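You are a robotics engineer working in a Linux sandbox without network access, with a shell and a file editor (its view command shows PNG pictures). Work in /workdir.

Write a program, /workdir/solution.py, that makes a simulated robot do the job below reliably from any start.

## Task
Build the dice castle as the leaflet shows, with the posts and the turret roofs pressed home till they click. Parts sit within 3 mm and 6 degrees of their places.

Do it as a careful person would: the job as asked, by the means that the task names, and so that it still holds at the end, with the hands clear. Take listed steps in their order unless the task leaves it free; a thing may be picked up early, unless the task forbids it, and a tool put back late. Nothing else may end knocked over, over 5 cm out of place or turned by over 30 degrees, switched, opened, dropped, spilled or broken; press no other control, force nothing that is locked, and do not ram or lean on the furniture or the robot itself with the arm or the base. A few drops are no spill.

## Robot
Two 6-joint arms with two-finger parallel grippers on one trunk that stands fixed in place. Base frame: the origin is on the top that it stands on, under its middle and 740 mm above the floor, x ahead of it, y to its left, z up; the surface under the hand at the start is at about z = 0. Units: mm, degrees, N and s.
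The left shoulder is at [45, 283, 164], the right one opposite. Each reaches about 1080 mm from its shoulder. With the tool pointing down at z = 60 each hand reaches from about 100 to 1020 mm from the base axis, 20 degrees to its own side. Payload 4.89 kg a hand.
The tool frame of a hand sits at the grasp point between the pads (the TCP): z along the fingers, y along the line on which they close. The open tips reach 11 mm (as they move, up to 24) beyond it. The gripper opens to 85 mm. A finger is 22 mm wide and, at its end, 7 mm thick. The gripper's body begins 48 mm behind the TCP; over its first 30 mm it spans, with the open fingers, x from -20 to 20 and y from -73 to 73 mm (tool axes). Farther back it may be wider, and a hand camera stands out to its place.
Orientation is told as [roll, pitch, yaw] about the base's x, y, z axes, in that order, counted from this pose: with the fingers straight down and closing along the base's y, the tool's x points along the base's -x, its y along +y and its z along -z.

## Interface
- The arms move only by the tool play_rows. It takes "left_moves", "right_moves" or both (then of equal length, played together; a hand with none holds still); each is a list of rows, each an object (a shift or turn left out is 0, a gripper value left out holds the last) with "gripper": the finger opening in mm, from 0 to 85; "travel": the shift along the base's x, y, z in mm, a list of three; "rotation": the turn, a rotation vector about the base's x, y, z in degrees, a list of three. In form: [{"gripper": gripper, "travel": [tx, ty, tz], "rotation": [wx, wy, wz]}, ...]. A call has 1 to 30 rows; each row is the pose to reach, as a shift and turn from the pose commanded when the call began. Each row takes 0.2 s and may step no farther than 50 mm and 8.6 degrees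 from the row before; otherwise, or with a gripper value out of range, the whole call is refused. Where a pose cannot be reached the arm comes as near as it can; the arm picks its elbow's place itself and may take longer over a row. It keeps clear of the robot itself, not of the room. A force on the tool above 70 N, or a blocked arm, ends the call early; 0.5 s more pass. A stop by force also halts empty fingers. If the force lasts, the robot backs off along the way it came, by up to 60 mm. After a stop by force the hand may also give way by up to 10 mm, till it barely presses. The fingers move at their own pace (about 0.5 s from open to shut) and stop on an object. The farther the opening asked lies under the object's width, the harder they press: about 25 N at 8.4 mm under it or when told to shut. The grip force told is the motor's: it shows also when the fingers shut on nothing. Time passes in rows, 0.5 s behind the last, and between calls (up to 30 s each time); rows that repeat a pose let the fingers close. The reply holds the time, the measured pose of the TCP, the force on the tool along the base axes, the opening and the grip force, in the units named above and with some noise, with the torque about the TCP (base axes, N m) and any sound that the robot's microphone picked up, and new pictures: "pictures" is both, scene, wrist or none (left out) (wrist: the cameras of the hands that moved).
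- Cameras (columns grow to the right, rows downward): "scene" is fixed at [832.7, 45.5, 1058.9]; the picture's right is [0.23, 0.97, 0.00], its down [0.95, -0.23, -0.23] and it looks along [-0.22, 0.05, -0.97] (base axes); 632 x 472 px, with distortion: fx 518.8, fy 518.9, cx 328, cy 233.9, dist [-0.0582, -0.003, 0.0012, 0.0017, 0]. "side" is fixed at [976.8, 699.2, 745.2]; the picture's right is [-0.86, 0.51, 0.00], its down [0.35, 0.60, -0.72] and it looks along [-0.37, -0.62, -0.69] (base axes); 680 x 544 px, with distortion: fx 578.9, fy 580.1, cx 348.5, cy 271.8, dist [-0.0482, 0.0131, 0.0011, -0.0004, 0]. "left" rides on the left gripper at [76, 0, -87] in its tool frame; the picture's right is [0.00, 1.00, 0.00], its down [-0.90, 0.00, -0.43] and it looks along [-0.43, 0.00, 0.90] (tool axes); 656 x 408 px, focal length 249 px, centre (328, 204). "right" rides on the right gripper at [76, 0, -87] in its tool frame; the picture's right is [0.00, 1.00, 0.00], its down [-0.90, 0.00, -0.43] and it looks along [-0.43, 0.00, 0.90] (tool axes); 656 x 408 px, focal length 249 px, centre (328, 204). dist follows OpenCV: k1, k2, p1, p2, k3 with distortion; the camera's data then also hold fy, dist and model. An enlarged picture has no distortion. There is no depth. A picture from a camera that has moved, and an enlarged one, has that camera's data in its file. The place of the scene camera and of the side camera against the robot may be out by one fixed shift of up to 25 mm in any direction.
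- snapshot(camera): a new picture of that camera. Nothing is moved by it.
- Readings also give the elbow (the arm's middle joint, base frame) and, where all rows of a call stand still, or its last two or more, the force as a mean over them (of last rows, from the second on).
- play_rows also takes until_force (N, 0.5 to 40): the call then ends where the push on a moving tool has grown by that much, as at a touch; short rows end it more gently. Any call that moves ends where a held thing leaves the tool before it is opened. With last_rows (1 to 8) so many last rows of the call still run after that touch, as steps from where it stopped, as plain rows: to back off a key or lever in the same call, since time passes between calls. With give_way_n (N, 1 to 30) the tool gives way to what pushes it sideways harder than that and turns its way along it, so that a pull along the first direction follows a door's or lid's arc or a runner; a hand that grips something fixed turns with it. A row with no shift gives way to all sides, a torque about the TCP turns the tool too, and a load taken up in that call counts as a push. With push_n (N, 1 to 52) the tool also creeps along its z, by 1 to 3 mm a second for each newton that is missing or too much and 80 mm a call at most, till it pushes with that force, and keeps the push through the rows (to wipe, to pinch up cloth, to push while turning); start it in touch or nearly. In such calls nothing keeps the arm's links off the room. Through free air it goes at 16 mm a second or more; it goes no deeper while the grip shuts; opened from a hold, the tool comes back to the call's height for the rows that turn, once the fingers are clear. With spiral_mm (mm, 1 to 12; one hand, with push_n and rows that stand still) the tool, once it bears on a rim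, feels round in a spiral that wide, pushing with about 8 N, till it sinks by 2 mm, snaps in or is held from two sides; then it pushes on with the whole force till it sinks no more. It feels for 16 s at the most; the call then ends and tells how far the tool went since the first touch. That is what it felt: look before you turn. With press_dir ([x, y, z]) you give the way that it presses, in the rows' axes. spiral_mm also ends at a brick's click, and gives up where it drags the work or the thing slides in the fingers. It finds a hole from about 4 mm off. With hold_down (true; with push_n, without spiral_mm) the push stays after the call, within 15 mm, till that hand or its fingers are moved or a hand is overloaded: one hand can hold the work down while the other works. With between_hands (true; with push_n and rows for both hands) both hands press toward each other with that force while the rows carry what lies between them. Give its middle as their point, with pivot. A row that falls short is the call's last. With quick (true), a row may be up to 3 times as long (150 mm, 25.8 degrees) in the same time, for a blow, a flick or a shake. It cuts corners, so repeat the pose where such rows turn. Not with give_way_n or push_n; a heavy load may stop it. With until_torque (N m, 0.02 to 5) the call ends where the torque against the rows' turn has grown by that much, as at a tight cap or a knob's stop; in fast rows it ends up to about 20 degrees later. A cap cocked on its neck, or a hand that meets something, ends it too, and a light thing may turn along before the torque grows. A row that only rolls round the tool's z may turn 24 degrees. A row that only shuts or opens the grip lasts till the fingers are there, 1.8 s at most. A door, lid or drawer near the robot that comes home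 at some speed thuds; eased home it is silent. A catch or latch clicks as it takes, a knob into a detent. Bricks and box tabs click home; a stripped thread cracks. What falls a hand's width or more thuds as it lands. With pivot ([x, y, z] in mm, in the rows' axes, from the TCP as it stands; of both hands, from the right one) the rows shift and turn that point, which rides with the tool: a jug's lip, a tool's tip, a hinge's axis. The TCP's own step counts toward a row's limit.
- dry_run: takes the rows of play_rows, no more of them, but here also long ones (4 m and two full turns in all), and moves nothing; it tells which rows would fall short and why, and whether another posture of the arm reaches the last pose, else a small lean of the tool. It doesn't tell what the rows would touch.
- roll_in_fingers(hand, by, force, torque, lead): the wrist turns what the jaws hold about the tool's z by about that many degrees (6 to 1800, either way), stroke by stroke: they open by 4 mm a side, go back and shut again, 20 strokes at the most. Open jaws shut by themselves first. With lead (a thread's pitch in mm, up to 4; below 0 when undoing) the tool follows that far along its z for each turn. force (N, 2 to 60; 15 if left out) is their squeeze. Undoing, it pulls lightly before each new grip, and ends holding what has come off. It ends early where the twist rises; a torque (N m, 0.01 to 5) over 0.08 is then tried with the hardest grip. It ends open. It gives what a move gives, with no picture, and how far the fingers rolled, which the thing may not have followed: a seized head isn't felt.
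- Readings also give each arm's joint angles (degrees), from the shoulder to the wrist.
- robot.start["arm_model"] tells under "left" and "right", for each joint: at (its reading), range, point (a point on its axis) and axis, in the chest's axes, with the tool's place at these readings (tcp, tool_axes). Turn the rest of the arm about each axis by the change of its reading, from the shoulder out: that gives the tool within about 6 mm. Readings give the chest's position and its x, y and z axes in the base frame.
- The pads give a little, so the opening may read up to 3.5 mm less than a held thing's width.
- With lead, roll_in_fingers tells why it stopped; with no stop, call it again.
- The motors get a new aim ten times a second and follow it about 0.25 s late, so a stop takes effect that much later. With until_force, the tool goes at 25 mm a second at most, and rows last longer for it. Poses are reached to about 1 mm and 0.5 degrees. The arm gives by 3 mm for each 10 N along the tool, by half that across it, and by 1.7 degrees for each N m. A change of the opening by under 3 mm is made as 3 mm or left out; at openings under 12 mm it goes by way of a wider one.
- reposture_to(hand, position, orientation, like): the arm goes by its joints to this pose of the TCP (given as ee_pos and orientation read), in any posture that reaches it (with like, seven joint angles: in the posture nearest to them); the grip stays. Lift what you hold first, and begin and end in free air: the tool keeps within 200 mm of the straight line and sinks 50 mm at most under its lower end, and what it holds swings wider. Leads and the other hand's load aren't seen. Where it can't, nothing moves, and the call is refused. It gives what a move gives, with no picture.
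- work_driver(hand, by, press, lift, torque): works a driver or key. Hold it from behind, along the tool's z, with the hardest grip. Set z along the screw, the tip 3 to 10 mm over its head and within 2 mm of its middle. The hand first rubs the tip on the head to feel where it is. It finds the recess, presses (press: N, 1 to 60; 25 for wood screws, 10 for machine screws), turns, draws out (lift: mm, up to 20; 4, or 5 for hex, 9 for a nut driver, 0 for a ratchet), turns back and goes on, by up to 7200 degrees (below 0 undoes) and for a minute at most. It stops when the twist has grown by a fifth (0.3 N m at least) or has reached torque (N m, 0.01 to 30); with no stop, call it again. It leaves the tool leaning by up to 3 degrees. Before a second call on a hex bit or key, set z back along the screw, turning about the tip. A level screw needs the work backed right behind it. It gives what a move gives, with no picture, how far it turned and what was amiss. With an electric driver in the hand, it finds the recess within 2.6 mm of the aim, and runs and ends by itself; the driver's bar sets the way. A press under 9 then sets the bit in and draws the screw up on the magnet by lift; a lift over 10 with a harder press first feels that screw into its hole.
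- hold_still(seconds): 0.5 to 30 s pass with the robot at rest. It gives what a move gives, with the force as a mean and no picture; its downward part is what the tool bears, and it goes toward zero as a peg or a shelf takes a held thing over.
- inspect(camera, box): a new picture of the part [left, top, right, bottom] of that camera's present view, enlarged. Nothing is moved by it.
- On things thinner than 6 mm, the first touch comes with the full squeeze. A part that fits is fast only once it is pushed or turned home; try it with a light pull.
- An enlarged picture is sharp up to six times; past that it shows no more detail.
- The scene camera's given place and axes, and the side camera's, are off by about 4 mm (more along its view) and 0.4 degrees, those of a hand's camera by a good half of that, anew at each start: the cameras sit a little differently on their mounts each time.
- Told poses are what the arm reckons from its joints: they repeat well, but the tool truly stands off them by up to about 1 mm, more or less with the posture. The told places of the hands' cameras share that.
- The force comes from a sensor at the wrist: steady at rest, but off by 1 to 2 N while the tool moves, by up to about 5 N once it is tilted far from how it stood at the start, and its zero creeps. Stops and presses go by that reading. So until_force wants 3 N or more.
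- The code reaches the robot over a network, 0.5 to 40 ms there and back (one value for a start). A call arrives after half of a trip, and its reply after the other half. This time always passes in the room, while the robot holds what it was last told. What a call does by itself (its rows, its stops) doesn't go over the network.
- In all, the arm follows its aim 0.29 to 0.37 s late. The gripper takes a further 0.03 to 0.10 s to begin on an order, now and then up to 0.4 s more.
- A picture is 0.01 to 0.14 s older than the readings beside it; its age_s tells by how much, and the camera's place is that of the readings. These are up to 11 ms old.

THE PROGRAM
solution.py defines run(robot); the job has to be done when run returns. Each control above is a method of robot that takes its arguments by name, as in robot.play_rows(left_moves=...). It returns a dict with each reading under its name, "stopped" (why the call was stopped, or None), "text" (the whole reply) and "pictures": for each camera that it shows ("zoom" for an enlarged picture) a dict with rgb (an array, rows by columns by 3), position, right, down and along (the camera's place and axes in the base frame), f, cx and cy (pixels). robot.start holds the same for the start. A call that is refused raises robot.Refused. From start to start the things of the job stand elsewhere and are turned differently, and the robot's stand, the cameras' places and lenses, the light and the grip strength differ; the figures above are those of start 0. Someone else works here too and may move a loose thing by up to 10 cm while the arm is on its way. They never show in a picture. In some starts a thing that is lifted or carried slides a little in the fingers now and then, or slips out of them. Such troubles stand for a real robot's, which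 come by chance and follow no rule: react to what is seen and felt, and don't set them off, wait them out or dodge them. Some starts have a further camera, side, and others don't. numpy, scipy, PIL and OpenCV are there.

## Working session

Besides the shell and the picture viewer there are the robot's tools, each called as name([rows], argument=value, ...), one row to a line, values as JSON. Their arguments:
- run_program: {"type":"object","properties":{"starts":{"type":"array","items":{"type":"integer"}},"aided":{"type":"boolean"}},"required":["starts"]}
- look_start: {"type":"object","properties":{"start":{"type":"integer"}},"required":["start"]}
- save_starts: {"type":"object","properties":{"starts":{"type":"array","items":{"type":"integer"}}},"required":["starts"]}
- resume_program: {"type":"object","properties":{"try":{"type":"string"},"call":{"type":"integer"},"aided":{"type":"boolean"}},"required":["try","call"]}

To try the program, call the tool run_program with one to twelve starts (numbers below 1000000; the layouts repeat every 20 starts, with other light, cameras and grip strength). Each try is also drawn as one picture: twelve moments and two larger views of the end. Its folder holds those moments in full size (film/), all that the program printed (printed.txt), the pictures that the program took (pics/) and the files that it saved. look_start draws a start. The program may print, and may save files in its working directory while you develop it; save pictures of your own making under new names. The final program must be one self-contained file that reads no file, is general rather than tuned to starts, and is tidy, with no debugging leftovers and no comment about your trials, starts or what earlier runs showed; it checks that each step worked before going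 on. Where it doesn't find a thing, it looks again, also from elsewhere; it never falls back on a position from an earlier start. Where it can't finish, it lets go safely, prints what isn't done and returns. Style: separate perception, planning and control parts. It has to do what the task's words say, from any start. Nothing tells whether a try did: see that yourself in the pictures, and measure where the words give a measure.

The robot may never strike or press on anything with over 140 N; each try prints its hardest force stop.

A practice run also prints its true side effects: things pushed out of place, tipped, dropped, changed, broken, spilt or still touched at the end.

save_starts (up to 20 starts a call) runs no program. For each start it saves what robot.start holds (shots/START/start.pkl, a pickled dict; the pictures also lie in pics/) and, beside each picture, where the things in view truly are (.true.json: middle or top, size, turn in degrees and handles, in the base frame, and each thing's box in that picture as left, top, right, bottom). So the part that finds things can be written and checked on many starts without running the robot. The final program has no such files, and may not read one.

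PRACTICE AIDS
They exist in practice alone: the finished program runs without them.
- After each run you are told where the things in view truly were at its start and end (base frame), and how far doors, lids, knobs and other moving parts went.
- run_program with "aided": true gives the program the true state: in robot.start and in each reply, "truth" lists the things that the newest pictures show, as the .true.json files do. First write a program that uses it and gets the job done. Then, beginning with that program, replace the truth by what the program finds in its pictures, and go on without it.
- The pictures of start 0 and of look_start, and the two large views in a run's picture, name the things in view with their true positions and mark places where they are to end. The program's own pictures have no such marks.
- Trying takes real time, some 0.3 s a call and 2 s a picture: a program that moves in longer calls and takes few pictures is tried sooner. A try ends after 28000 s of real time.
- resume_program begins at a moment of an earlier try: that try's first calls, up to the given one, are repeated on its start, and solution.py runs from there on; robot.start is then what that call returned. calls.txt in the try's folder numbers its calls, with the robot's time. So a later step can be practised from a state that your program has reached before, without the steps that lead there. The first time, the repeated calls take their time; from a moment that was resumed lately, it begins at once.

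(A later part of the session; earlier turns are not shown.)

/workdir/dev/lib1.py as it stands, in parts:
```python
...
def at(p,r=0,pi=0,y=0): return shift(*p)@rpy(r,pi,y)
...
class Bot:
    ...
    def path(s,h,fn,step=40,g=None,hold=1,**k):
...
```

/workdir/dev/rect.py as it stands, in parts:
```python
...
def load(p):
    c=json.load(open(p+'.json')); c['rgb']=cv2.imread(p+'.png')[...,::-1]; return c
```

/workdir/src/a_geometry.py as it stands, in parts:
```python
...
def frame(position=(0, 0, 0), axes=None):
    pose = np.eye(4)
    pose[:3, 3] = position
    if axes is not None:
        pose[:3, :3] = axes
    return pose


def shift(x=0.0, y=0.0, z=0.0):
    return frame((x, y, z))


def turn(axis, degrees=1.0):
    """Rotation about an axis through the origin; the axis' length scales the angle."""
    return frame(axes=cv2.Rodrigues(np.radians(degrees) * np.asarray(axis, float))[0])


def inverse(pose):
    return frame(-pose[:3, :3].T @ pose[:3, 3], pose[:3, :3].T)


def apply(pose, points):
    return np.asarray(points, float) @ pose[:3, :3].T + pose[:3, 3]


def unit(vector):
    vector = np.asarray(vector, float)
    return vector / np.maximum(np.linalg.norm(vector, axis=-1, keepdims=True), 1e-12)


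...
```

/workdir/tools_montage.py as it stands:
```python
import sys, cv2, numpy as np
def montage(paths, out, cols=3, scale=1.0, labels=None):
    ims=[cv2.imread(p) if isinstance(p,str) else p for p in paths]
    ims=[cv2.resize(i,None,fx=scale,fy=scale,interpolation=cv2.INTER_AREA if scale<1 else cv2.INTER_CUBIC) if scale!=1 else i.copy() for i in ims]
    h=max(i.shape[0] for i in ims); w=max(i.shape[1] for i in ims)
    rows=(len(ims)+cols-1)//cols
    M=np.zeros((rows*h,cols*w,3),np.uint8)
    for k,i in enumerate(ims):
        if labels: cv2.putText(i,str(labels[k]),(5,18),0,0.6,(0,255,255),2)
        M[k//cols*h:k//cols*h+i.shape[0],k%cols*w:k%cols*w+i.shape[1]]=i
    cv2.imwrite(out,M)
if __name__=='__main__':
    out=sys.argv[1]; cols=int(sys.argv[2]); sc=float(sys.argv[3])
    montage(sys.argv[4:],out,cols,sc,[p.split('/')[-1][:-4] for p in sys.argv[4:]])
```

View /workdir/m1.png

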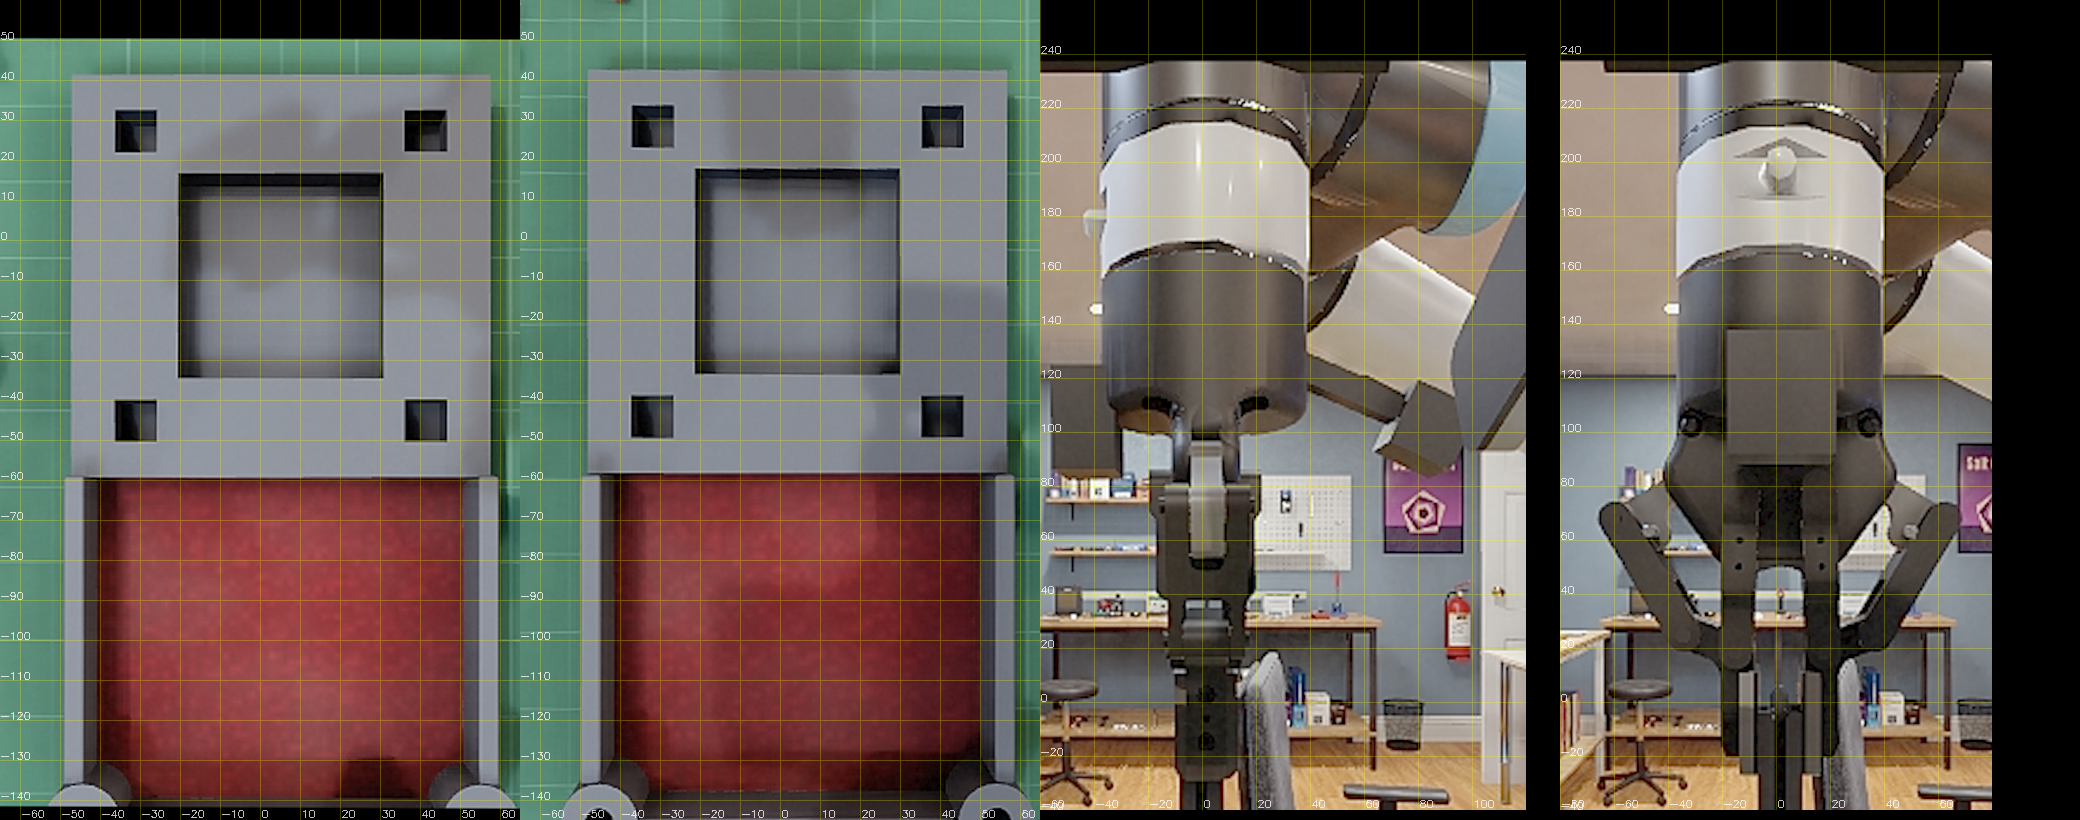

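```bash
cd /workdir; cat > src/b_shapes.py <<'E'


# ======================================================================================
# Shapes: unions of convex solids
# ======================================================================================

class Solid:
    """A convex piece of one colour."""

    def __init__(self, points, paint):
        hull = ConvexHull(points)
        self.paint = paint
        self.points, self.triangles = hull.points, hull.simplices
        self.vertices = hull.points[hull.vertices]
        self.planes = np.unique(np.round(hull.equations, 5), axis=0)
        self.edges = []
        for i, (corners, neighbours) in enumerate(zip(hull.simplices, hull.neighbors)):
            for k, j in enumerate(neighbours):
                normals = hull.equations[[i, j], :3]
                if j > i and normals[0] @ normals[1] < 0.9999:
                    self.edges.append((*hull.points[np.delete(corners, k)], *normals))

    def depth(self, points):
        """How far points lie outside (above 0) or inside (below 0)."""
        return (points @ self.planes[:, :3].T + self.planes[:, 3]).max(axis=-1)


def box(xs, ys, zs, paint="grey"):
    return Solid(np.array(list(itertools.product(xs, ys, zs)), float), paint)


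def slab(outline, ys, paint):
    """An outline of (x, z) points drawn out along y."""
    return Solid(np.array([(x, y, z) for x, z in outline for y in ys], float), paint)


def circle(radius, x=0.0, y=0.0, z=0.0, sides=32):
    angle = np.arange(sides) * 2 * np.pi / sides
    return np.column_stack([x + radius * np.cos(angle), y + radius * np.sin(angle), np.full(sides, z)])


def square(half, x=0.0, y=0.0, z=0.0):
    return np.array([(x + i * half, y + j * half, z) for i, j in ((1, 1), (-1, 1), (-1, -1), (1, -1))])


def lathe(profile, paint, x=0.0, y=0.0):
    """A round solid from (radius, z) points."""
    return Solid(np.vstack([circle(radius, x, y, z) for radius, z in profile]), paint)


class Shape:
    """A thing's solids, the outlines of its holes, and points sampled on its edges and skin."""

    EDGE_STEP = 1.5
    SKIN_STEP = 4.0

    def __init__(self, name, solids, holes=()):
        self.name, self.solids = name, solids
        self.vertices = np.vstack([solid.vertices for solid in solids])
        self.low, self.high = self.vertices.min(axis=0), self.vertices.max(axis=0)
        self.centre = (self.low + self.high) / 2
        self.radius = float(np.linalg.norm(self.vertices - self.centre, axis=1).max())
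        self.planes = np.vstack([solid.planes for solid in solids])
        self.first_plane = np.cumsum([0] + [len(solid.planes) for solid in solids[:-1]])
        self._sample_edges(holes)
        self._sample_skin()

    def depth(self, points):
        return np.min([solid.depth(points) for solid in self.solids], axis=0)

    def _sample_edges(self, holes):
        lines = [(*edge, -unit(edge[2] + edge[3]), solid.paint) for solid in self.solids for edge in solid.edges]
        for loop in holes:
            lines += [(a, b, Z, -Z, unit((a + b) / 2 - loop.mean(axis=0)), self.solids[0].paint)
                      for a, b in zip(loop, np.roll(loop, 1, axis=0))]
        rows, paints, carried = [], [], 0.0
        for a, b, left, right, inward, paint in lines:
            carried += np.linalg.norm(b - a) / self.EDGE_STEP
            count, carried = int(carried), carried % 1
            for share in (np.arange(count) + 0.5) / max(count, 1):
                rows.append((a + share * (b - a), unit(b - a), left, right, inward))
                paints.append(paint)
        point, along, left, right, inward = np.array(rows).transpose(1, 0, 2)
        rounded = np.sum(left * right, axis=1) > np.cos(np.radians(13))
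        # An edge of one solid is no edge of the whole where other solids bury it or run flush with it.
        angle = (np.arange(36) + 0.5) * np.pi / 18
        ring = (np.cos(angle)[:, None, None] * inward + np.sin(angle)[:, None, None] * np.cross(along, inward))
        filled = np.sum(self.depth(point + 0.1 * ring) < 0, axis=0)
        is_hole = np.sum(left * right, axis=1) < -0.999
        keep = is_hole | np.where(rounded, filled < 20, (np.abs(filled - 18) > 1) & (filled < 35))
        self.edge_point, self.edge_along, self.edge_inward = point[keep], along[keep], inward[keep]
        self.edge_left, self.edge_right = left[keep], right[keep]
        self.edge_rounded, self.edge_paint = rounded[keep], np.array(paints)[keep]

    def _sample_skin(self):
        points = [self.vertices]
        for solid in self.solids:
            for corners in solid.points[solid.triangles]:
                steps = int(np.ptp(corners, axis=0).max() / self.SKIN_STEP * 1.5) + 1
                i, j = np.triu_indices(steps + 1)
                points.append(np.column_stack([i, j - i, steps - j]) @ corners / steps)
        points = np.vstack(points)
        self.skin = points[np.unique(np.round(points / self.SKIN_STEP), axis=0, return_index=True)[1]]

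    def hides(self, points, eye):
        """Which points (in the shape's frame) the shape covers, seen from the eye."""
        hidden = np.zeros(len(points), bool)
        rays = eye - points
        share = np.clip(np.sum((self.centre - points) * rays, axis=1) / np.sum(rays * rays, axis=1), 0, 1)
        near = np.linalg.norm(points + share[:, None] * rays - self.centre, axis=1) < self.radius + 1
        if near.any():
            normals = self.planes[:, :3].T.astype(np.float32)
            height = points[near].astype(np.float32) @ normals + (self.planes[:, 3] + 0.06).astype(np.float32)
            rate = rays[near].astype(np.float32) @ normals
            reach = -height / np.where(np.abs(rate) < 1e-6, np.float32(1e-6), rate)
            enter = np.maximum.reduceat(np.where(rate <= -1e-6, reach, 0), self.first_plane, axis=1)
            leave = np.minimum.reduceat(np.where(rate > -1e-6, reach, 1), self.first_plane, axis=1)
            hidden[near] = np.any(np.maximum(enter, 0) < np.minimum(leave, 1), axis=1)
        return hidden
E
cat > dev/kitp.py <<'E'
CORNERS=[(x,y) for x in(-36,36) for y in(-36,36)]
DIMS=dict(
 base=dict(back=-50,front=50,half=52,thick=16,hole=5.2,pocket=25.5,wall=4,rim=6,end=134,sx=132,sy=50,sr=9,st=8,sh=3.4),
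 post=dict(half=8,groove=2,core=4,top=112,ten=5,tl=10,peg=3.7,pc=115,pt=120,ptr=1.6,lead=3,ll=4),
 ring=dict(bar=4.5,bh=12,mh=18,ml=4,mp=16.5,tr=11,th=18,pr=3,ph=25,pt=2.3,pc=23),
 roof=dict(sr=11,sh=10,cr=12.5,h=33,tr=1.2,hole=3.3),
 ramp=dict(half=25,low=10,h=40,flat=-20),
 wall=dict(half=31.5,t=1.5,h=100,gw=22,gh=34),
 orange=dict(half=27,top=11,lip=12.5,lip2=10,d=35.4,t=3.3,tip=38,drop=15.4),
 yellow=dict(half=27,top=11,lip=12.5,lip2=10,d=11.6,t=3.3,tip=38,drop=15.4),
 banner=dict(pin=3,pl=12,fr=6.5,fh=15,pole=2,ft=30,fs=37,fe=61,top=64,fw=10,t=2.5),
)
def make(name,**o):
    d=type('D',(),{**DIMS[name],**o})
    if name=='base':
        S=[box((d.back,d.front),(-d.half,d.half),(-d.thick,0)),box((d.end-d.wall,d.end),(-d.half,d.half),(-d.thick,d.rim))]
        for s in(-1,1):
            S+=[box((d.front,d.end),(s*d.half,s*(d.half-d.wall)),(-d.thick,d.rim)),lathe([(d.sr,-d.thick),(d.sr,d.st)],'grey',d.sx,s*d.sy)]
        return Shape(name,S,[square(d.pocket)]+[square(d.hole,*c) for c in CORNERS]+[circle(d.sh,d.sx,s*d.sy,d.st) for s in(-1,1)])
    if name=='post':
        S=[box((-d.core,d.core),(-d.core,d.core),(0,d.top)),Solid(np.vstack([square(d.ten),square(d.ten,z=1.5-d.tl),square(d.ten-1,z=-d.tl)]),'grey'),lathe([(d.peg,d.top),(d.peg,d.pc),(d.ptr,d.pt)],'grey')]
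        for i in(-1,1):
            for j in(-1,1):
                S.append(Solid(np.array([(i*x,j*y,z) for g,z in((d.groove,0),(d.groove,d.top-d.ll),(d.lead,d.top)) for x in(g,d.half) for y in(g,d.half)]),'grey'))
        return Shape(name,S)
    if name=='ring':
        S=[]
        for x,y in CORNERS: S+=[lathe([(d.tr,0),(d.tr,d.th)],'grey',x,y),lathe([(d.pr,d.th),(d.pr,d.pc),(d.pt,d.ph)],'grey',x,y)]
        for s in(-36,36):
            w=(s-d.bar,s+d.bar)
            for l,z in [((-36,36),(0,d.bh))]+[((m-d.ml,m+d.ml),(d.bh,d.mh)) for m in(-d.mp,0,d.mp)]:
                S+=[box(l,w,z),box(w,l,z)]
        return Shape(name,S)
    if name=='roof': return Shape(name,[lathe([(d.sr,0),(d.sr,d.sh)],'red'),lathe([(d.cr,d.sh),(d.tr,d.h)],'red')],[circle(d.hole)])
    if name=='ramp': return Shape(name,[slab([(d.half,0),(d.half,d.low),(d.flat,d.h),(-d.half,d.h),(-d.half,0)],(-d.half,d.half),'brown')])
    if name=='wall': return Shape(name,[box((-d.t,d.t),(-d.half,d.half),(d.gh,d.h),'sand')]+[box((-d.t,d.t),(s*d.gw,s*d.half),(0,d.gh),'sand') for s in(-1,1)])
    if name in('orange','yellow'):
        w=(-d.half,d.half)
        return Shape(name,[box((-5,5),w,(0,d.top),name),slab([(-5,0),(-2,0),(-2,-d.lip2),(-4.2,-d.lip),(-5,-d.lip)],w,name),slab([(2,0),(5,0),(5,-d.d-d.t),(2,-d.d-d.t+1.4)],w,name),slab([(5,-d.d),(5,-d.d-d.t),(d.tip,-d.d-d.drop),(d.tip,-d.d-d.drop-d.t)],w,name)])
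    if name=='banner':
        return Shape(name,[lathe([(d.pin,0),(d.pin,1.5-d.pl),(d.pin-.8,-d.pl)],'yellow'),lathe([(d.fr,0),(d.fr,d.fh)],'yellow'),lathe([(d.pole,d.fh),(d.pole,d.top)],'yellow'),
            Solid(np.array([(x,y,z) for x in(-d.t,d.t) for y,z in((0,d.ft),(d.fw,d.fs),(-d.fw,d.fs),(d.fw,d.fe),(-d.fw,d.fe))]),'blue')])
E
cat > src/d_fit.py <<'E'


# ======================================================================================
# Perception: pictures, and fitting a shape to their edges
# ======================================================================================

class View:
    """A picture with its camera's pose, and the solid things known to stand in its way."""

    def __init__(self, picture, camera, colours=None, screens=()):
        self.rgb, self.camera, self.screens = picture["rgb"], camera, list(screens)
        self.focal = picture["f"]
        self.middle = np.array([picture["cx"], picture["cy"]]) - 0.5
        self.size = np.array(self.rgb.shape[1::-1])
        self.colours = colours
        self._slopes, self._paints = {}, {}

    def project(self, points):
        local = apply(inverse(self.camera), points)
        return self.middle + self.focal * local[..., :2] / np.maximum(local[..., 2:], 1.0)

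    def ray(self, pixels):
        flat = (np.asarray(pixels, float) - self.middle) / self.focal
        return unit(np.concatenate([flat, np.ones_like(flat[..., :1])], axis=-1) @ self.camera[:3, :3].T)

    def on_level(self, pixels, z):
        rays = self.ray(pixels)
        return self.camera[:3, 3] + rays * (z - self.camera[2, 3]) / np.minimum(rays[..., 2:], -1e-3)

    def contains(self, pixels, border=0):
        return np.all((pixels >= border) & (pixels <= self.size - 1 - border), axis=-1)

    def screened(self, points, others=()):
        """Which points the hands or the given (shape, pose) pairs cover."""
        hidden = np.zeros(len(points), bool)
        for shape, pose in [*self.screens, *others]:
            back = inverse(pose)
            hidden[~hidden] = shape.hides(apply(back, points[~hidden]), apply(back, self.camera[:3, 3]))
        return hidden

    def slopes(self, blur):
        """Colour gradients along x and y at a scale, and the level of their noise."""
        if blur not in self._slopes:
            image = cv2.GaussianBlur(np.log(self.rgb.astype(np.float32) + 25), (0, 0), blur)
            dx, dy = (cv2.Sobel(image, cv2.CV_32F, i, 1 - i, scale=blur / 8) for i in (1, 0))
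            self._slopes[blur] = dx, dy, float(np.median(np.linalg.norm(dx[::4, ::4], axis=2))) + 0.002
        return self._slopes[blur]

    def paint(self, name):
        """How well each pixel matches a paint, from 0 to 1."""
        if name not in self._paints:
            self._paints[name] = (np.ones(self.rgb.shape[:2], np.float32) if self.colours is None
                                  else self.colours(self, name))
        return self._paints[name]


def sample(image, pixels):
    pixels = np.asarray(pixels, np.float32)
    grid = pixels.reshape(len(pixels), -1, 2)
    values = cv2.remap(image, grid[..., 0], grid[..., 1], cv2.INTER_LINEAR, borderMode=cv2.BORDER_REPLICATE)
    return values.reshape(pixels.shape[:-1] + image.shape[2:])


def spread(mm, degrees, axes=None):
    """A pose's uncertainty: columns are shifts and turns of one standard deviation."""
    axes = np.eye(3) if axes is None else axes[:3, :3]
    columns = np.zeros((6, 6))
    columns[:3, :3], columns[3:, 3:] = axes * np.broadcast_to(mm, 3), axes * np.broadcast_to(degrees, 3)
    return columns


def nudged(pose, twist, pivot):
    return shift(*(pivot + twist[:3])) @ turn(twist[3:]) @ shift(*-pivot) @ pose


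class EdgeMatches:
    """The visible edge points of a posed shape in a view, each with the picture's edges near it."""

    CANDIDATES = 4

    def __init__(self, shape, pose, view, others, most):
        self.view = view
        eye = apply(inverse(pose), view.camera[:3, 3])
        sight = eye - shape.edge_point
        faces = np.sum(sight * shape.edge_left, axis=1), np.sum(sight * shape.edge_right, axis=1)
        wanted = np.where(shape.edge_rounded, faces[0] * faces[1] <= 0, np.maximum(*faces) > 0)
        wanted &= np.abs(np.sum(unit(sight) * shape.edge_along, axis=1)) < 0.97
        wanted &= view.contains(view.project(apply(pose, shape.edge_point)), 3)
        index = np.flatnonzero(wanted)
        index = index[::len(index) // (2 * most) + 1]
        index = index[~shape.hides(shape.edge_point[index], eye)]
        index = index[~view.screened(apply(pose, shape.edge_point[index]), others)]
        self.count, self.local, self.paints = len(index), shape.edge_point[index], shape.edge_paint[index]
        self.points = apply(pose, self.local)
        self.pixels = view.project(self.points)
        step = lambda directions: view.project(self.points + 0.1 * directions @ pose[:3, :3].T) - self.pixels
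        self.normals = unit(step(shape.edge_along[index]))[:, ::-1] * (1, -1)
        self.normals *= np.where(np.sum(step(shape.edge_inward[index]) * self.normals, axis=1) > 0, 1, -1)[:, None]
        # How many pixels a point moves across its edge for a millimetre along each base axis.
        self.pull = np.stack([np.sum((view.project(self.points + 0.01 * axis) - self.pixels) * self.normals, axis=1)
                              for axis in (X, Y, Z)], axis=1) * 100

    def jacobian(self, pivot):
        return np.hstack([self.pull, np.radians(np.cross(self.points - pivot, self.pull))])

    def search(self, reach):
        """Finds the edges within reach (pixels) that have the part's paint on their inner side."""
        self.blur = blur = 1 if reach <= 16 else 2 if reach <= 36 else 4
        offsets = np.arange(-int(reach / blur) - 1, int(reach / blur) + 2) * float(blur)
        pixels = self.pixels[:, None] + offsets[:, None] * self.normals[:, None]
        dx, dy, noise = self.view.slopes(blur)
        dx, dy, (nx, ny) = sample(dx, pixels), sample(dy, pixels), self.normals.T[:, :, None, None]
        across, along = np.linalg.norm(dx * nx + dy * ny, axis=2), np.linalg.norm(dx * ny - dy * nx, axis=2)
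        before, here, after = across[:, :-2], across[:, 1:-1], across[:, 2:]
        is_edge = (here > before) & (here >= after) & (here > 2.5 * noise) & (here > 1.8 * along[:, 1:-1])
        strength = np.where(is_edge & self.view.contains(pixels[:, 1:-1], 1), here / (here + 6 * noise), 0)
        inner = pixels[:, 1:-1] + (1.5 + 1.5 * blur) * self.normals[:, None]
        for name in set(self.paints):
            rows = self.paints == name
            strength[rows] *= 0.2 + 0.8 * sample(self.view.paint(name), inner[rows])
        place = offsets[1:-1] + blur * (before - after) / np.minimum(2 * (before - 2 * here + after), -1e-9)
        best = np.argsort(-strength, axis=1)[:, :self.CANDIDATES]
        self.strength = np.take_along_axis(strength, best, 1)
        self.offsets = np.where(self.strength > 0, np.take_along_axis(place, best, 1), 1e3)


class Fit:
    """A shape's pose from the edges in some views, starting from a guess and its uncertainty.

    support is the share of the shape's visible edges that the pictures confirm.
    """

    STAGES = (1.0, 0.3, 0.08, 0.0)
    INDEPENDENT = 30        # the edge points of a view count as this many separate measurements

    def __init__(self, shape, guess, uncertainty, views, others=(), stages=STAGES, most=350):
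        self.shape, self.pose, self.support, self.matches = shape, guess, 0.0, []
        self.covariance = uncertainty @ uncertainty.T
        pivot, state, dice = apply(guess, shape.centre), np.zeros(6), np.random.default_rng(0)
        for scale in stages:
            found = [EdgeMatches(shape, self.pose, view, others, most) for view in views]
            self.matches = [matches for matches in found if matches.count >= 8]
            if not self.matches:
                self.support = 0.0
                return
            slopes = [matches.jacobian(apply(self.pose, shape.centre)) @ uncertainty for matches in self.matches]
            for matches, slope in zip(self.matches, slopes):
                matches.search(np.clip(2.5 * scale * np.percentile(np.linalg.norm(slope, axis=1), 80), 5, 90))
            self._slope = np.vstack(slopes)
            self._offsets, self._strength = (np.vstack([getattr(matches, name) for matches in self.matches])
                                             for name in ("offsets", "strength"))
            self._blur, self._weight = (np.concatenate([np.full(m.count, value(m)) for m in self.matches]) for value in
                                        (lambda m: m.blur, lambda m: self.INDEPENDENT / max(m.count, 100)))
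            steps = [self._descend(start, state) for start in self._starts(scale, state, dice)]
            step = max(steps, key=lambda step: self._merit(step[None], state, 1.0)[0])
            state = state + step
            self.pose = nudged(guess, uncertainty @ state, pivot)
        self.residuals, self.weights = self._nearest(step, 1.0)
        self.support = float(np.mean((np.abs(self.residuals) < 1.6) & (self.weights > 0.04)))
        self.covariance = uncertainty @ np.linalg.inv(self._normal_matrix(self.weights)) @ uncertainty.T
        self.surprise = float(np.linalg.norm(state))

    def _starts(self, scale, state, dice):
        """The standing pose and the most promising of many random ones near it."""
        starts = np.zeros((1, 6))
        if scale > 0:
            tries = dice.normal(size=(900, 6)) * scale * dice.uniform(0.4, 1.4, (900, 1))
            for keep in (30, 5):
                tries = tries[np.argsort(-self._merit(tries, state, 2.5, stride=3))[:keep]]
                if keep > 5:
                    tries = np.repeat(tries, 20, axis=0) + dice.normal(size=(20 * keep, 6)) * scale * 0.25
            starts = np.vstack([starts, tries])
        return starts

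    def _merit(self, steps, state, width, stride=1):
        rows = slice(None, None, stride)
        moved = (steps @ self._slope[rows].T).astype(np.float32)
        miss = (self._offsets[rows].astype(np.float32) - moved[..., None]) / (width * self._blur[rows, None])
        hit = np.max(self._strength[rows] / (1 + miss * miss), axis=2)
        return 6 * stride * hit @ self._weight[rows] - 0.5 * np.sum((state + steps) ** 2, axis=1)

    def _nearest(self, step, width):
        miss = self._offsets - (self._slope @ step)[:, None]
        weights = self._strength / (1 + (miss / (width * self._blur[:, None])) ** 2) ** 2
        rows, best = np.arange(len(miss)), np.argmax(weights, axis=1)
        return miss[rows, best], weights[rows, best]

    def _normal_matrix(self, weights):
        return np.eye(6) + self._slope.T @ (self._slope * (weights * self._weight * 4 / self._blur ** 2)[:, None])

    def _descend(self, step, state):
        for width in (3, 2.5, 2, 1.5, 1.2, 1, 1, 1):
            miss, weights = self._nearest(step, width)
            push = self._slope.T @ (weights * self._weight * 4 / self._blur ** 2 * miss) - (state + step)
            step = step + np.linalg.solve(self._normal_matrix(weights), push)
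        return step
E
cat > dev/dbg.py <<'E'
import pickle,time,json
def told(c): return frame(c['position'],np.column_stack([c['right'],c['down'],c['along']]))
def overlay(view,items,gamma=.7,scale=1):
    im=np.uint8(255*(view.rgb[...,::-1]/255.)**gamma).copy()
    if scale!=1: im=cv2.resize(im,None,fx=scale,fy=scale,interpolation=cv2.INTER_CUBIC)
    for k,(shape,pose) in enumerate(items):
        m=EdgeMatches(shape,pose,view,[i for j,i in enumerate(items) if j!=k],3000)
        if m.count==0: continue
        m.search(5)
        ok=np.any((np.abs(m.offsets)<1.6)&(m.strength>.1),axis=1)
        for p,o in zip(m.pixels,ok): cv2.circle(im,tuple(int(round(((v+.5)*scale-.5)*16)) for v in p),12,(0,255,0) if o else (255,0,255),-1,cv2.LINE_AA,4)
    return im
def describe(P): return f"{np.round(P[:3,3],2)} rpy{np.round(Rotation.from_matrix(P[:3,:3]).as_euler('xyz',degrees=True),2)}"
E
cat src/a_geometry.py src/b_shapes.py dev/kitp.py src/d_fit.py dev/kin.py dev/lib1.py dev/dbg.py > /tmp/k.py; python3 - <<'E'
import sys; sys.path.insert(0,'/tmp')
from k import *
from tools_montage import montage
t=time.time(); base=make('base'); print(time.time()-t,len(base.edge_point),len(base.skin))
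L=pickle.load(open('runs/004_start10/log.pkl','rb'))
ims=[]
for l in L[:16]:
    v=View(l['pic'],told(l['pic'])); t=time.time()
    f=Fit(base,shift(584,133,22),spread(4,1),[v]); print(l['cam'],describe(f.pose),round(f.support,2),np.round(np.sqrt(np.diag(f.covariance)),2),round(time.time()-t,2))
    ims.append(overlay(v,[(base,f.pose)],scale=1.4))
montage([ims[i] for i in(0,3,9,14)],'m1.png',2)
E
```

```text
0.16082286834716797 2528 2810
right [583.09 131.44  23.61] rpy[-0.12 -0.2  -0.02] 0.79 [0.13 0.11 0.37 0.44 0.27 0.09] 0.08
right [584.58 131.83  23.96] rpy[-0.47 -0.16 -0.01] 0.76 [0.12 0.1  0.36 0.47 0.33 0.09] 0.08
right [585.83 132.06  23.7 ] rpy[0.56 0.13 0.22] 0.68 [0.14 0.17 0.44 0.4  0.35 0.14] 0.08
right [581.43 134.47  23.83] rpy[-0.17  0.29 -0.5 ] 0.62 [0.14 0.16 0.42 0.41 0.35 0.13] 0.08
right [582.92 136.18  22.94] rpy[-0.77  0.09 -0.27] 0.71 [0.15 0.14 0.5  0.48 0.36 0.12] 0.07
right [583.48 135.56  25.13] rpy[-0.22 -0.21 -0.22] 0.63 [0.21 0.13 0.63 0.54 0.36 0.12] 0.08
right [585.14 136.54  25.71] rpy[ 0.26 -0.43 -0.21] 0.65 [0.22 0.13 0.59 0.49 0.33 0.12] 0.07
right [584.87 136.48  25.52] rpy[-0.03 -0.34 -0.22] 0.68 [0.22 0.12 0.58 0.5  0.32 0.12] 0.07
left [583.5  134.99  21.88] rpy[ 0.13 -0.91  0.05] 0.83 [0.12 0.09 0.33 0.41 0.25 0.08] 0.08
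left [584.23 135.06  22.07] rpy[ 0.14 -0.45 -0.01] 0.91 [0.11 0.08 0.33 0.4  0.27 0.08] 0.07
left [583.24 135.36  22.28] rpy[ 0.79 -0.18  0.25] 0.73 [0.11 0.15 0.38 0.37 0.31 0.12] 0.08
left [582.97 134.58  22.  ] rpy[-0.27 -0.39 -0.24] 0.71 [0.11 0.14 0.37 0.38 0.3  0.12] 0.08
left [582.34 134.48  22.1 ] rpy[-0.15  0.25 -0.01] 0.86 [0.1  0.08 0.32 0.44 0.3  0.08] 0.07
left [582.94 135.06  22.75] rpy[-0.21  0.19 -0.08] 0.87 [0.19 0.09 0.4  0.38 0.24 0.09] 0.07
left [583.04 134.28  21.87] rpy[-0.19  0.12  0.  ] 0.81 [0.11 0.08 0.29 0.45 0.29 0.08] 0.08
left [582.74 135.15  22.18] rpy[ 0.15 -0.36  0.06] 0.74 [0.27 0.09 0.38 0.35 0.23 0.09] 0.08
```

View /workdir/m1.png

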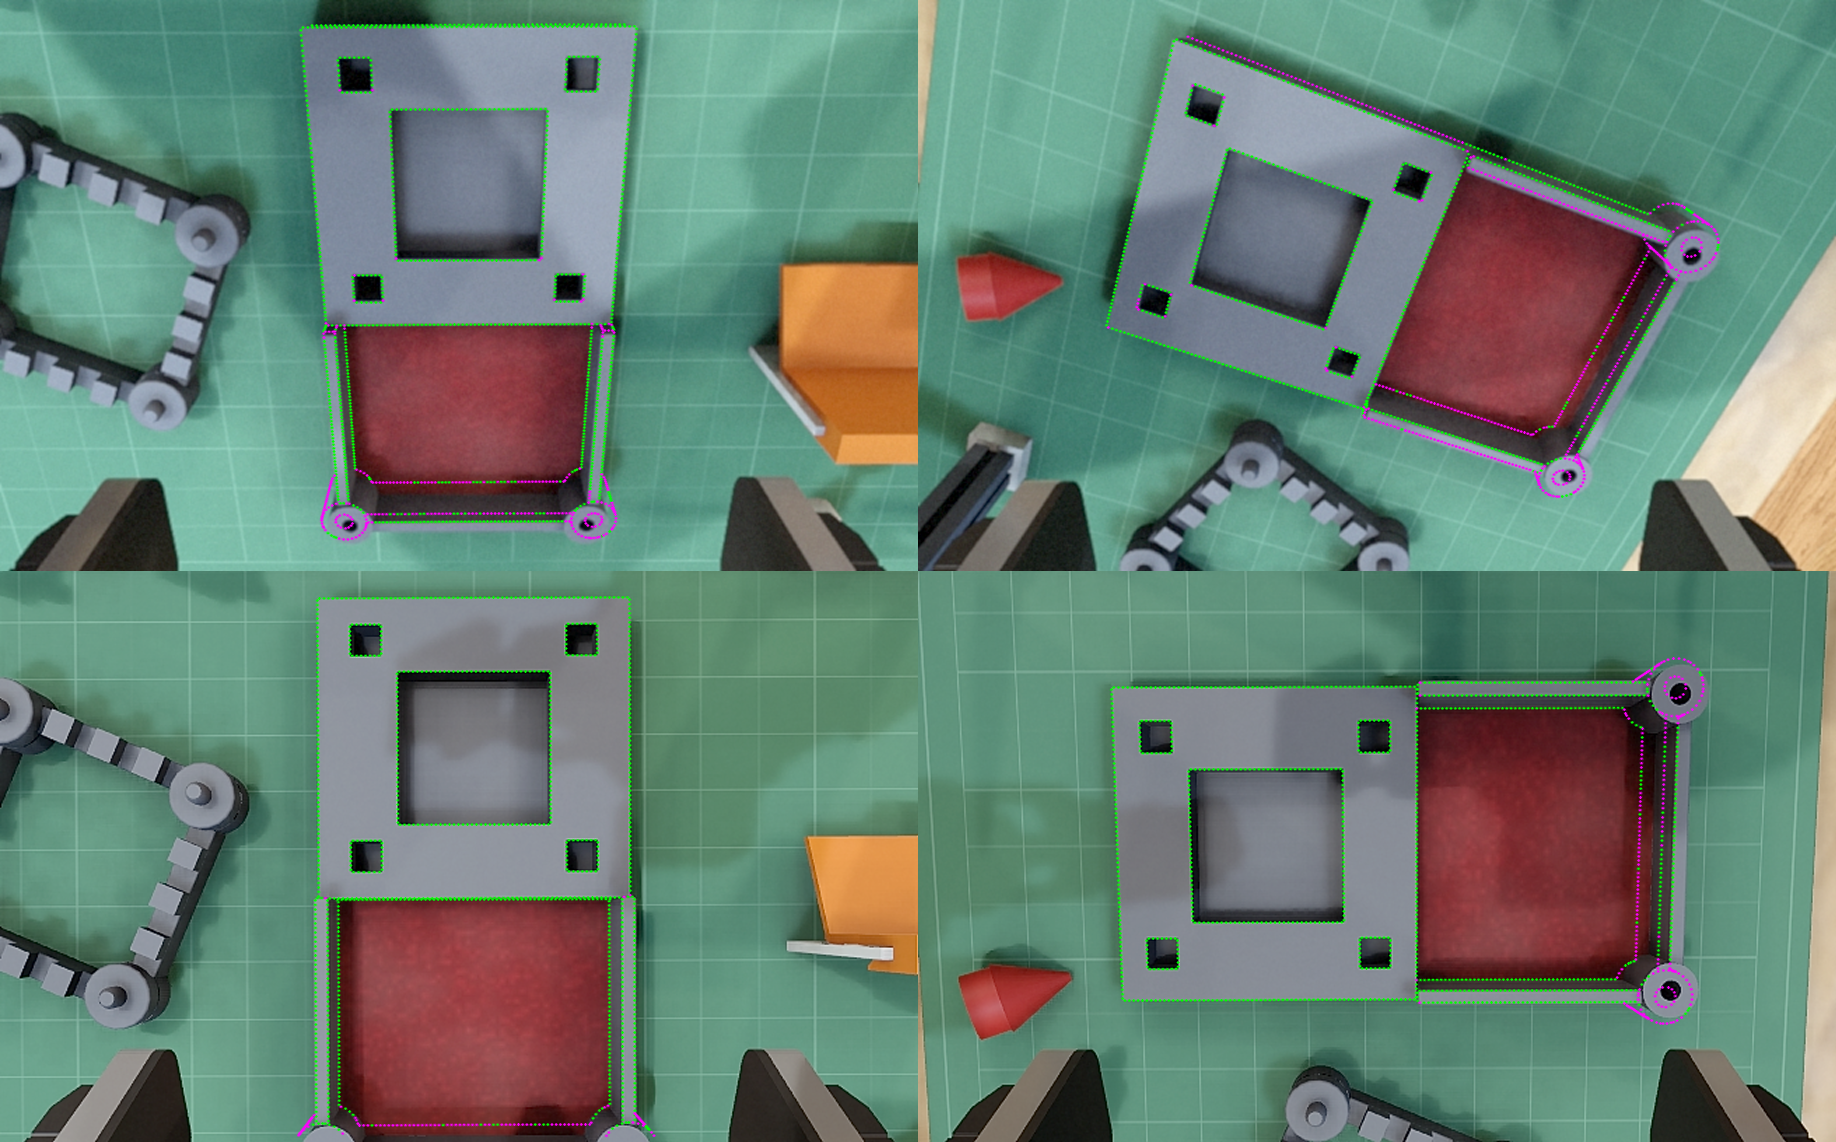

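```bash
cd /workdir; python3 - <<'E'
s=open('dev/kitp.py').read()
s=s.replace("end=134,sx=132,sy=50,sr=9,st=8,sh=3.4)","end=138,sx=134,sy=49,sr=8.5,st=8,sh=3.2,floor=-12)")
s=s.replace("(-d.thick,d.rim))]\n        for s","(-d.thick,d.rim)),box((d.front,d.end),(-d.half,d.half),(-d.thick,d.floor))]\n        for s")
open('dev/kitp.py','w').write(s)
E
cat >> dev/dbg.py <<'E'
def tune(name,obs,keys=None,rng=2.0,step=.25,passes=2,unc=None):
    """obs: list of (views, pose)"""
    Shape._sample_skin=lambda s:None
    for ps in range(passes):
        sh=make(name)
        fits=[Fit(sh,p,spread(1.5,1) if unc is None else unc,v) for v,p in obs]; obs=[(v,f.pose) for (v,p),f in zip(obs,fits)]
        print(name,'support',[round(f.support,2) for f in fits])
        for k in keys or DIMS[name]:
            vals=DIMS[name][k]+np.arange(-rng,rng+.01,step); sc=[]
            for x in vals:
                try: s=make(name,**{k:x})
                except Exception: sc.append(0); continue
                tot=0
                for vs,p in obs:
                    for v in vs:
                        m=EdgeMatches(s,p,v,(),3000)
                        if m.count<5: continue
                        m.search(5); tot+=np.mean(np.max(m.strength/(1+m.offsets**2),axis=1))
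                sc.append(tot)
            sc=ndimage.gaussian_filter1d(np.array(sc),.8,mode='nearest'); DIMS[name][k]=round(float(vals[np.argmax(sc)]),2)
        print(DIMS[name],flush=True); rng/=2; step/=2
    return obs
E
cat src/a_geometry.py src/b_shapes.py dev/kitp.py src/d_fit.py dev/kin.py dev/lib1.py dev/dbg.py > /tmp/k.py; cat > /tmp/t1.py <<'E'
import sys; sys.path.insert(0,'/tmp')
from k import *
L=pickle.load(open('runs/004_start10/log.pkl','rb'))
obs=[([View(l['pic'],told(l['pic']))],shift(583,135,22)) for l in L[8:16]]
obs=tune('base',obs,['end','sx','sy','sr','st','sh','floor','thick','rim','wall','hole','pocket','back','front','half'],rng=3,step=.5,passes=3)
for v,p in obs: print(describe(p))
E
cat > /tmp/t2.py <<'E'
import sys; sys.path.insert(0,'/tmp')
from k import *
sys.path.insert(0,'dev'); sys.path.insert(0,'.'); from rect import load
from tools_montage import montage
L=pickle.load(open('runs/006_start10/log.pkl','rb'))
V=lambda c:View(c,told(c))
def held(l,h): st=l['st']; return at(st[h+'_ee_pos'],*st[h+'_orientation'])
ims=[]
def go(name,items,unc=spread(4,2),**k):
    sh=make(name); obs=[([v],Fit(sh,p,unc,[v]).pose) for v,p in items]
    obs=tune(name,obs,rng=1.5,step=.3,**k); sh=make(name)
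    for v,p in obs[:2]: ims.append(overlay(v[0],[(sh,p)])[:,90:570])
    return obs
def hand(name,idx,h,tcp,yaw,obj):
    G=inverse(at(tcp,0,0,yaw))@obj
    return [(V(L[i]['pic']),held(L[i],h)@G) for i in idx]
P3=lambda n:V(load(f'runs/003_start10/pics/{n:03d}_zoom'))
go('orange',hand('orange',[5,6],'left',[650,275,90],90,shift(650,275,68)@turn(Z,180)))
go('yellow',hand('yellow',[7,8],'left',[615,385,90],90,shift(615,385,68)))
go('banner',hand('banner',[11,9,10,12],'left',[730,285,85],90,shift(730,285,18))+[(P3(8),shift(730,285,18)),(P3(8),shift(730,385,18))])
go('wall',hand('wall',[14,13],'left',[502,275,115],90,shift(502,275,6)))
go('ramp',hand('ramp',[3,4],'right',[615,-165,35],0,shift(615,-165,6))+[(P3(6),shift(615,-165,6))])
Rg=shift(618,-2,6)@turn(Z,-23)
go('ring',[(P3(18),Rg),(P3(5),Rg)]+hand('ring',[2,1,0],'right',[604,-35,32],-23,Rg))
go('post',[(P3(13),shift(500,-60,16)),(P3(1),shift(500,5,16)),(P3(1),shift(500,-60,16)),(P3(14),shift(500,5,16))]+[(V(load(f'runs/005_start10/pics/{n:03d}_zoom')),shift(620,30,266)@turn(Z,y)) for n,y in((30,0),(31,0),(34,45),(35,45))])
go('roof',[(P3(20),shift(662,-164,14)@turn(Z,-166)@turn(Y,115)@shift(0,0,-16.5)),(P3(7),shift(496,85,14)@turn(Z,42-90+45)@turn(Y,115)@shift(0,0,-16.5))],unc=spread(4,10))
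montage(ims,'m1.png',4)
E
python3 /tmp/t1.py > /tmp/t1.out 2>&1 & python3 /tmp/t2.py; wait; cat /tmp/t1.out
```

```text
orange support [0.92, 0.74]
{'half': 27.0, 'top': 11.3, 'lip': 12.5, 'lip2': 9.7, 'd': 35.4, 't': 3.3, 'tip': 38.0, 'drop': 15.4}
orange support [0.92, 0.77]
{'half': 27.0, 'top': 11.3, 'lip': 12.5, 'lip2': 9.85, 'd': 35.4, 't': 3.3, 'tip': 38.0, 'drop': 15.4}
yellow support [0.94, 0.89]
{'half': 27.0, 'top': 11.0, 'lip': 12.8, 'lip2': 10.0, 'd': 11.6, 't': 3.3, 'tip': 38.0, 'drop': 15.4}
yellow support [0.94, 0.89]
{'half': 27.0, 'top': 11.15, 'lip': 12.65, 'lip2': 9.85, 'd': 11.6, 't': 3.15, 'tip': 37.85, 'drop': 15.4}
banner support [0.64, 0.75, 0.85, 0.87, 0.17, 0.19]
{'pin': 3.0, 'pl': 12.0, 'fr': 6.5, 'fh': 15.0, 'pole': 2.0, 'ft': 29.7, 'fs': 37.0, 'fe': 61.0, 'top': 62.5, 'fw': 10.0, 't': 2.5}
banner support [0.67, 0.81, 0.85, 0.87, 0.19, 0.19]
{'pin': 3.15, 'pl': 12.0, 'fr': 6.5, 'fh': 15.0, 'pole': 1.85, 'ft': 29.4, 'fs': 37.15, 'fe': 61.0, 'top': 61.75, 'fw': 10.15, 't': 2.5}
wall support [0.5, 0.72]
{'half': 31.5, 't': 1.5, 'h': 100.0, 'gw': 20.5, 'gh': 32.8}
wall support [0.54, 0.75]
{'half': 31.5, 't': 1.5, 'h': 100.0, 'gw': 19.75, 'gh': 32.95}
ramp support [0.75, 0.78, 0.33]
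{'half': 25.0, 'low': 10.0, 'h': 40.0, 'flat': -20.0}
ramp support [0.75, 0.78, 0.33]
{'half': 25.0, 'low': 10.0, 'h': 40.0, 'flat': -20.15}
ring support [0.38, 0.25, 0.6, 0.46, 0.68]
{'bar': 4.5, 'bh': 12.3, 'mh': 18.3, 'ml': 4.3, 'mp': 16.2, 'tr': 11.0, 'th': 17.7, 'pr': 3.6, 'ph': 25.0, 'pt': 3.2, 'pc': 22.4}
ring support [0.38, 0.26, 0.64, 0.46, 0.68]
{'bar': 4.5, 'bh': 11.85, 'mh': 18.3, 'ml': 4.15, 'mp': 16.2, 'tr': 11.0, 'th': 17.7, 'pr': 3.45, 'ph': 24.7, 'pt': 3.2, 'pc': 22.4}
post support [0.58, 0.27, 0.33, 0.82, 0.91, 0.72, 0.88, 0.83]
{'half': 8.0, 'groove': 2.0, 'core': 4.3, 'top': 112.0, 'ten': 5.0, 'tl': 10.0, 'peg': 3.7, 'pc': 114.7, 'pt': 118.5, 'ptr': 0.4, 'lead': 2.1, 'll': 3.4}
post support [0.65, 0.28, 0.35, 0.82, 0.9, 0.69, 0.89, 0.85]
{'half': 8.0, 'groove': 2.0, 'core': 3.55, 'top': 112.0, 'ten': 5.0, 'tl': 10.0, 'peg': 3.7, 'pc': 114.7, 'pt': 118.5, 'ptr': 0.4, 'lead': 2.1, 'll': 3.25}
roof support [0.64, 0.34]
{'sr': 11.0, 'sh': 10.0, 'cr': 12.5, 'h': 33.0, 'tr': 1.2, 'hole': 3.6}
roof support [0.66, 0.34]
{'sr': 11.0, 'sh': 10.0, 'cr': 12.5, 'h': 33.0, 'tr': 1.2, 'hole': 3.6}
base support [0.92, 0.97, 0.85, 0.82, 0.95, 0.88, 0.92, 0.84]
{'back': -50.0, 'front': 50.0, 'half': 52.0, 'thick': 13.5, 'hole': 5.2, 'pocket': 25.5, 'wall': 4.5, 'rim': 6.5, 'end': 138.0, 'sx': 134.0, 'sy': 47.5, 'sr': 9.0, 'st': 8.0, 'sh': 0.2, 'floor': -9.0}
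base support [0.98, 0.96, 0.96, 0.94, 0.99, 0.93, 0.99, 0.95]
{'back': -50.0, 'front': 50.0, 'half': 52.0, 'thick': 13.5, 'hole': 5.2, 'pocket': 25.5, 'wall': 4.5, 'rim': 6.75, 'end': 138.0, 'sx': 133.75, 'sy': 47.5, 'sr': 9.0, 'st': 8.5, 'sh': -0.05, 'floor': -9.0}
base support [0.97, 0.96, 0.96, 0.96, 0.98, 0.92, 0.98, 0.97]
{'back': -50.0, 'front': 50.0, 'half': 52.0, 'thick': 13.5, 'hole': 5.2, 'pocket': 25.5, 'wall': 4.5, 'rim': 7.0, 'end': 137.88, 'sx': 133.62, 'sy': 47.5, 'sr': 9.12, 'st': 8.75, 'sh': -0.05, 'floor': -9.0}
[583.49 134.98  21.89] rpy[ 0.09 -0.94  0.02]
[584.21 135.04  22.22] rpy[ 0.13 -0.78 -0.03]
[583.21 135.3   22.27] rpy[ 0.88 -0.21  0.32]
[582.92 134.58  21.85] rpy[-0.45 -0.52 -0.24]
[582.31 134.45  22.04] rpy[ 0.03  0.3  -0.09]
[583.04 135.07  23.02] rpy[-0.01  0.   -0.04]
[582.98 134.29  21.88] rpy[-0.28 -0.06  0.01]
[582.97 135.15  21.9 ] rpy[ 0.14 -1.05  0.05]
```

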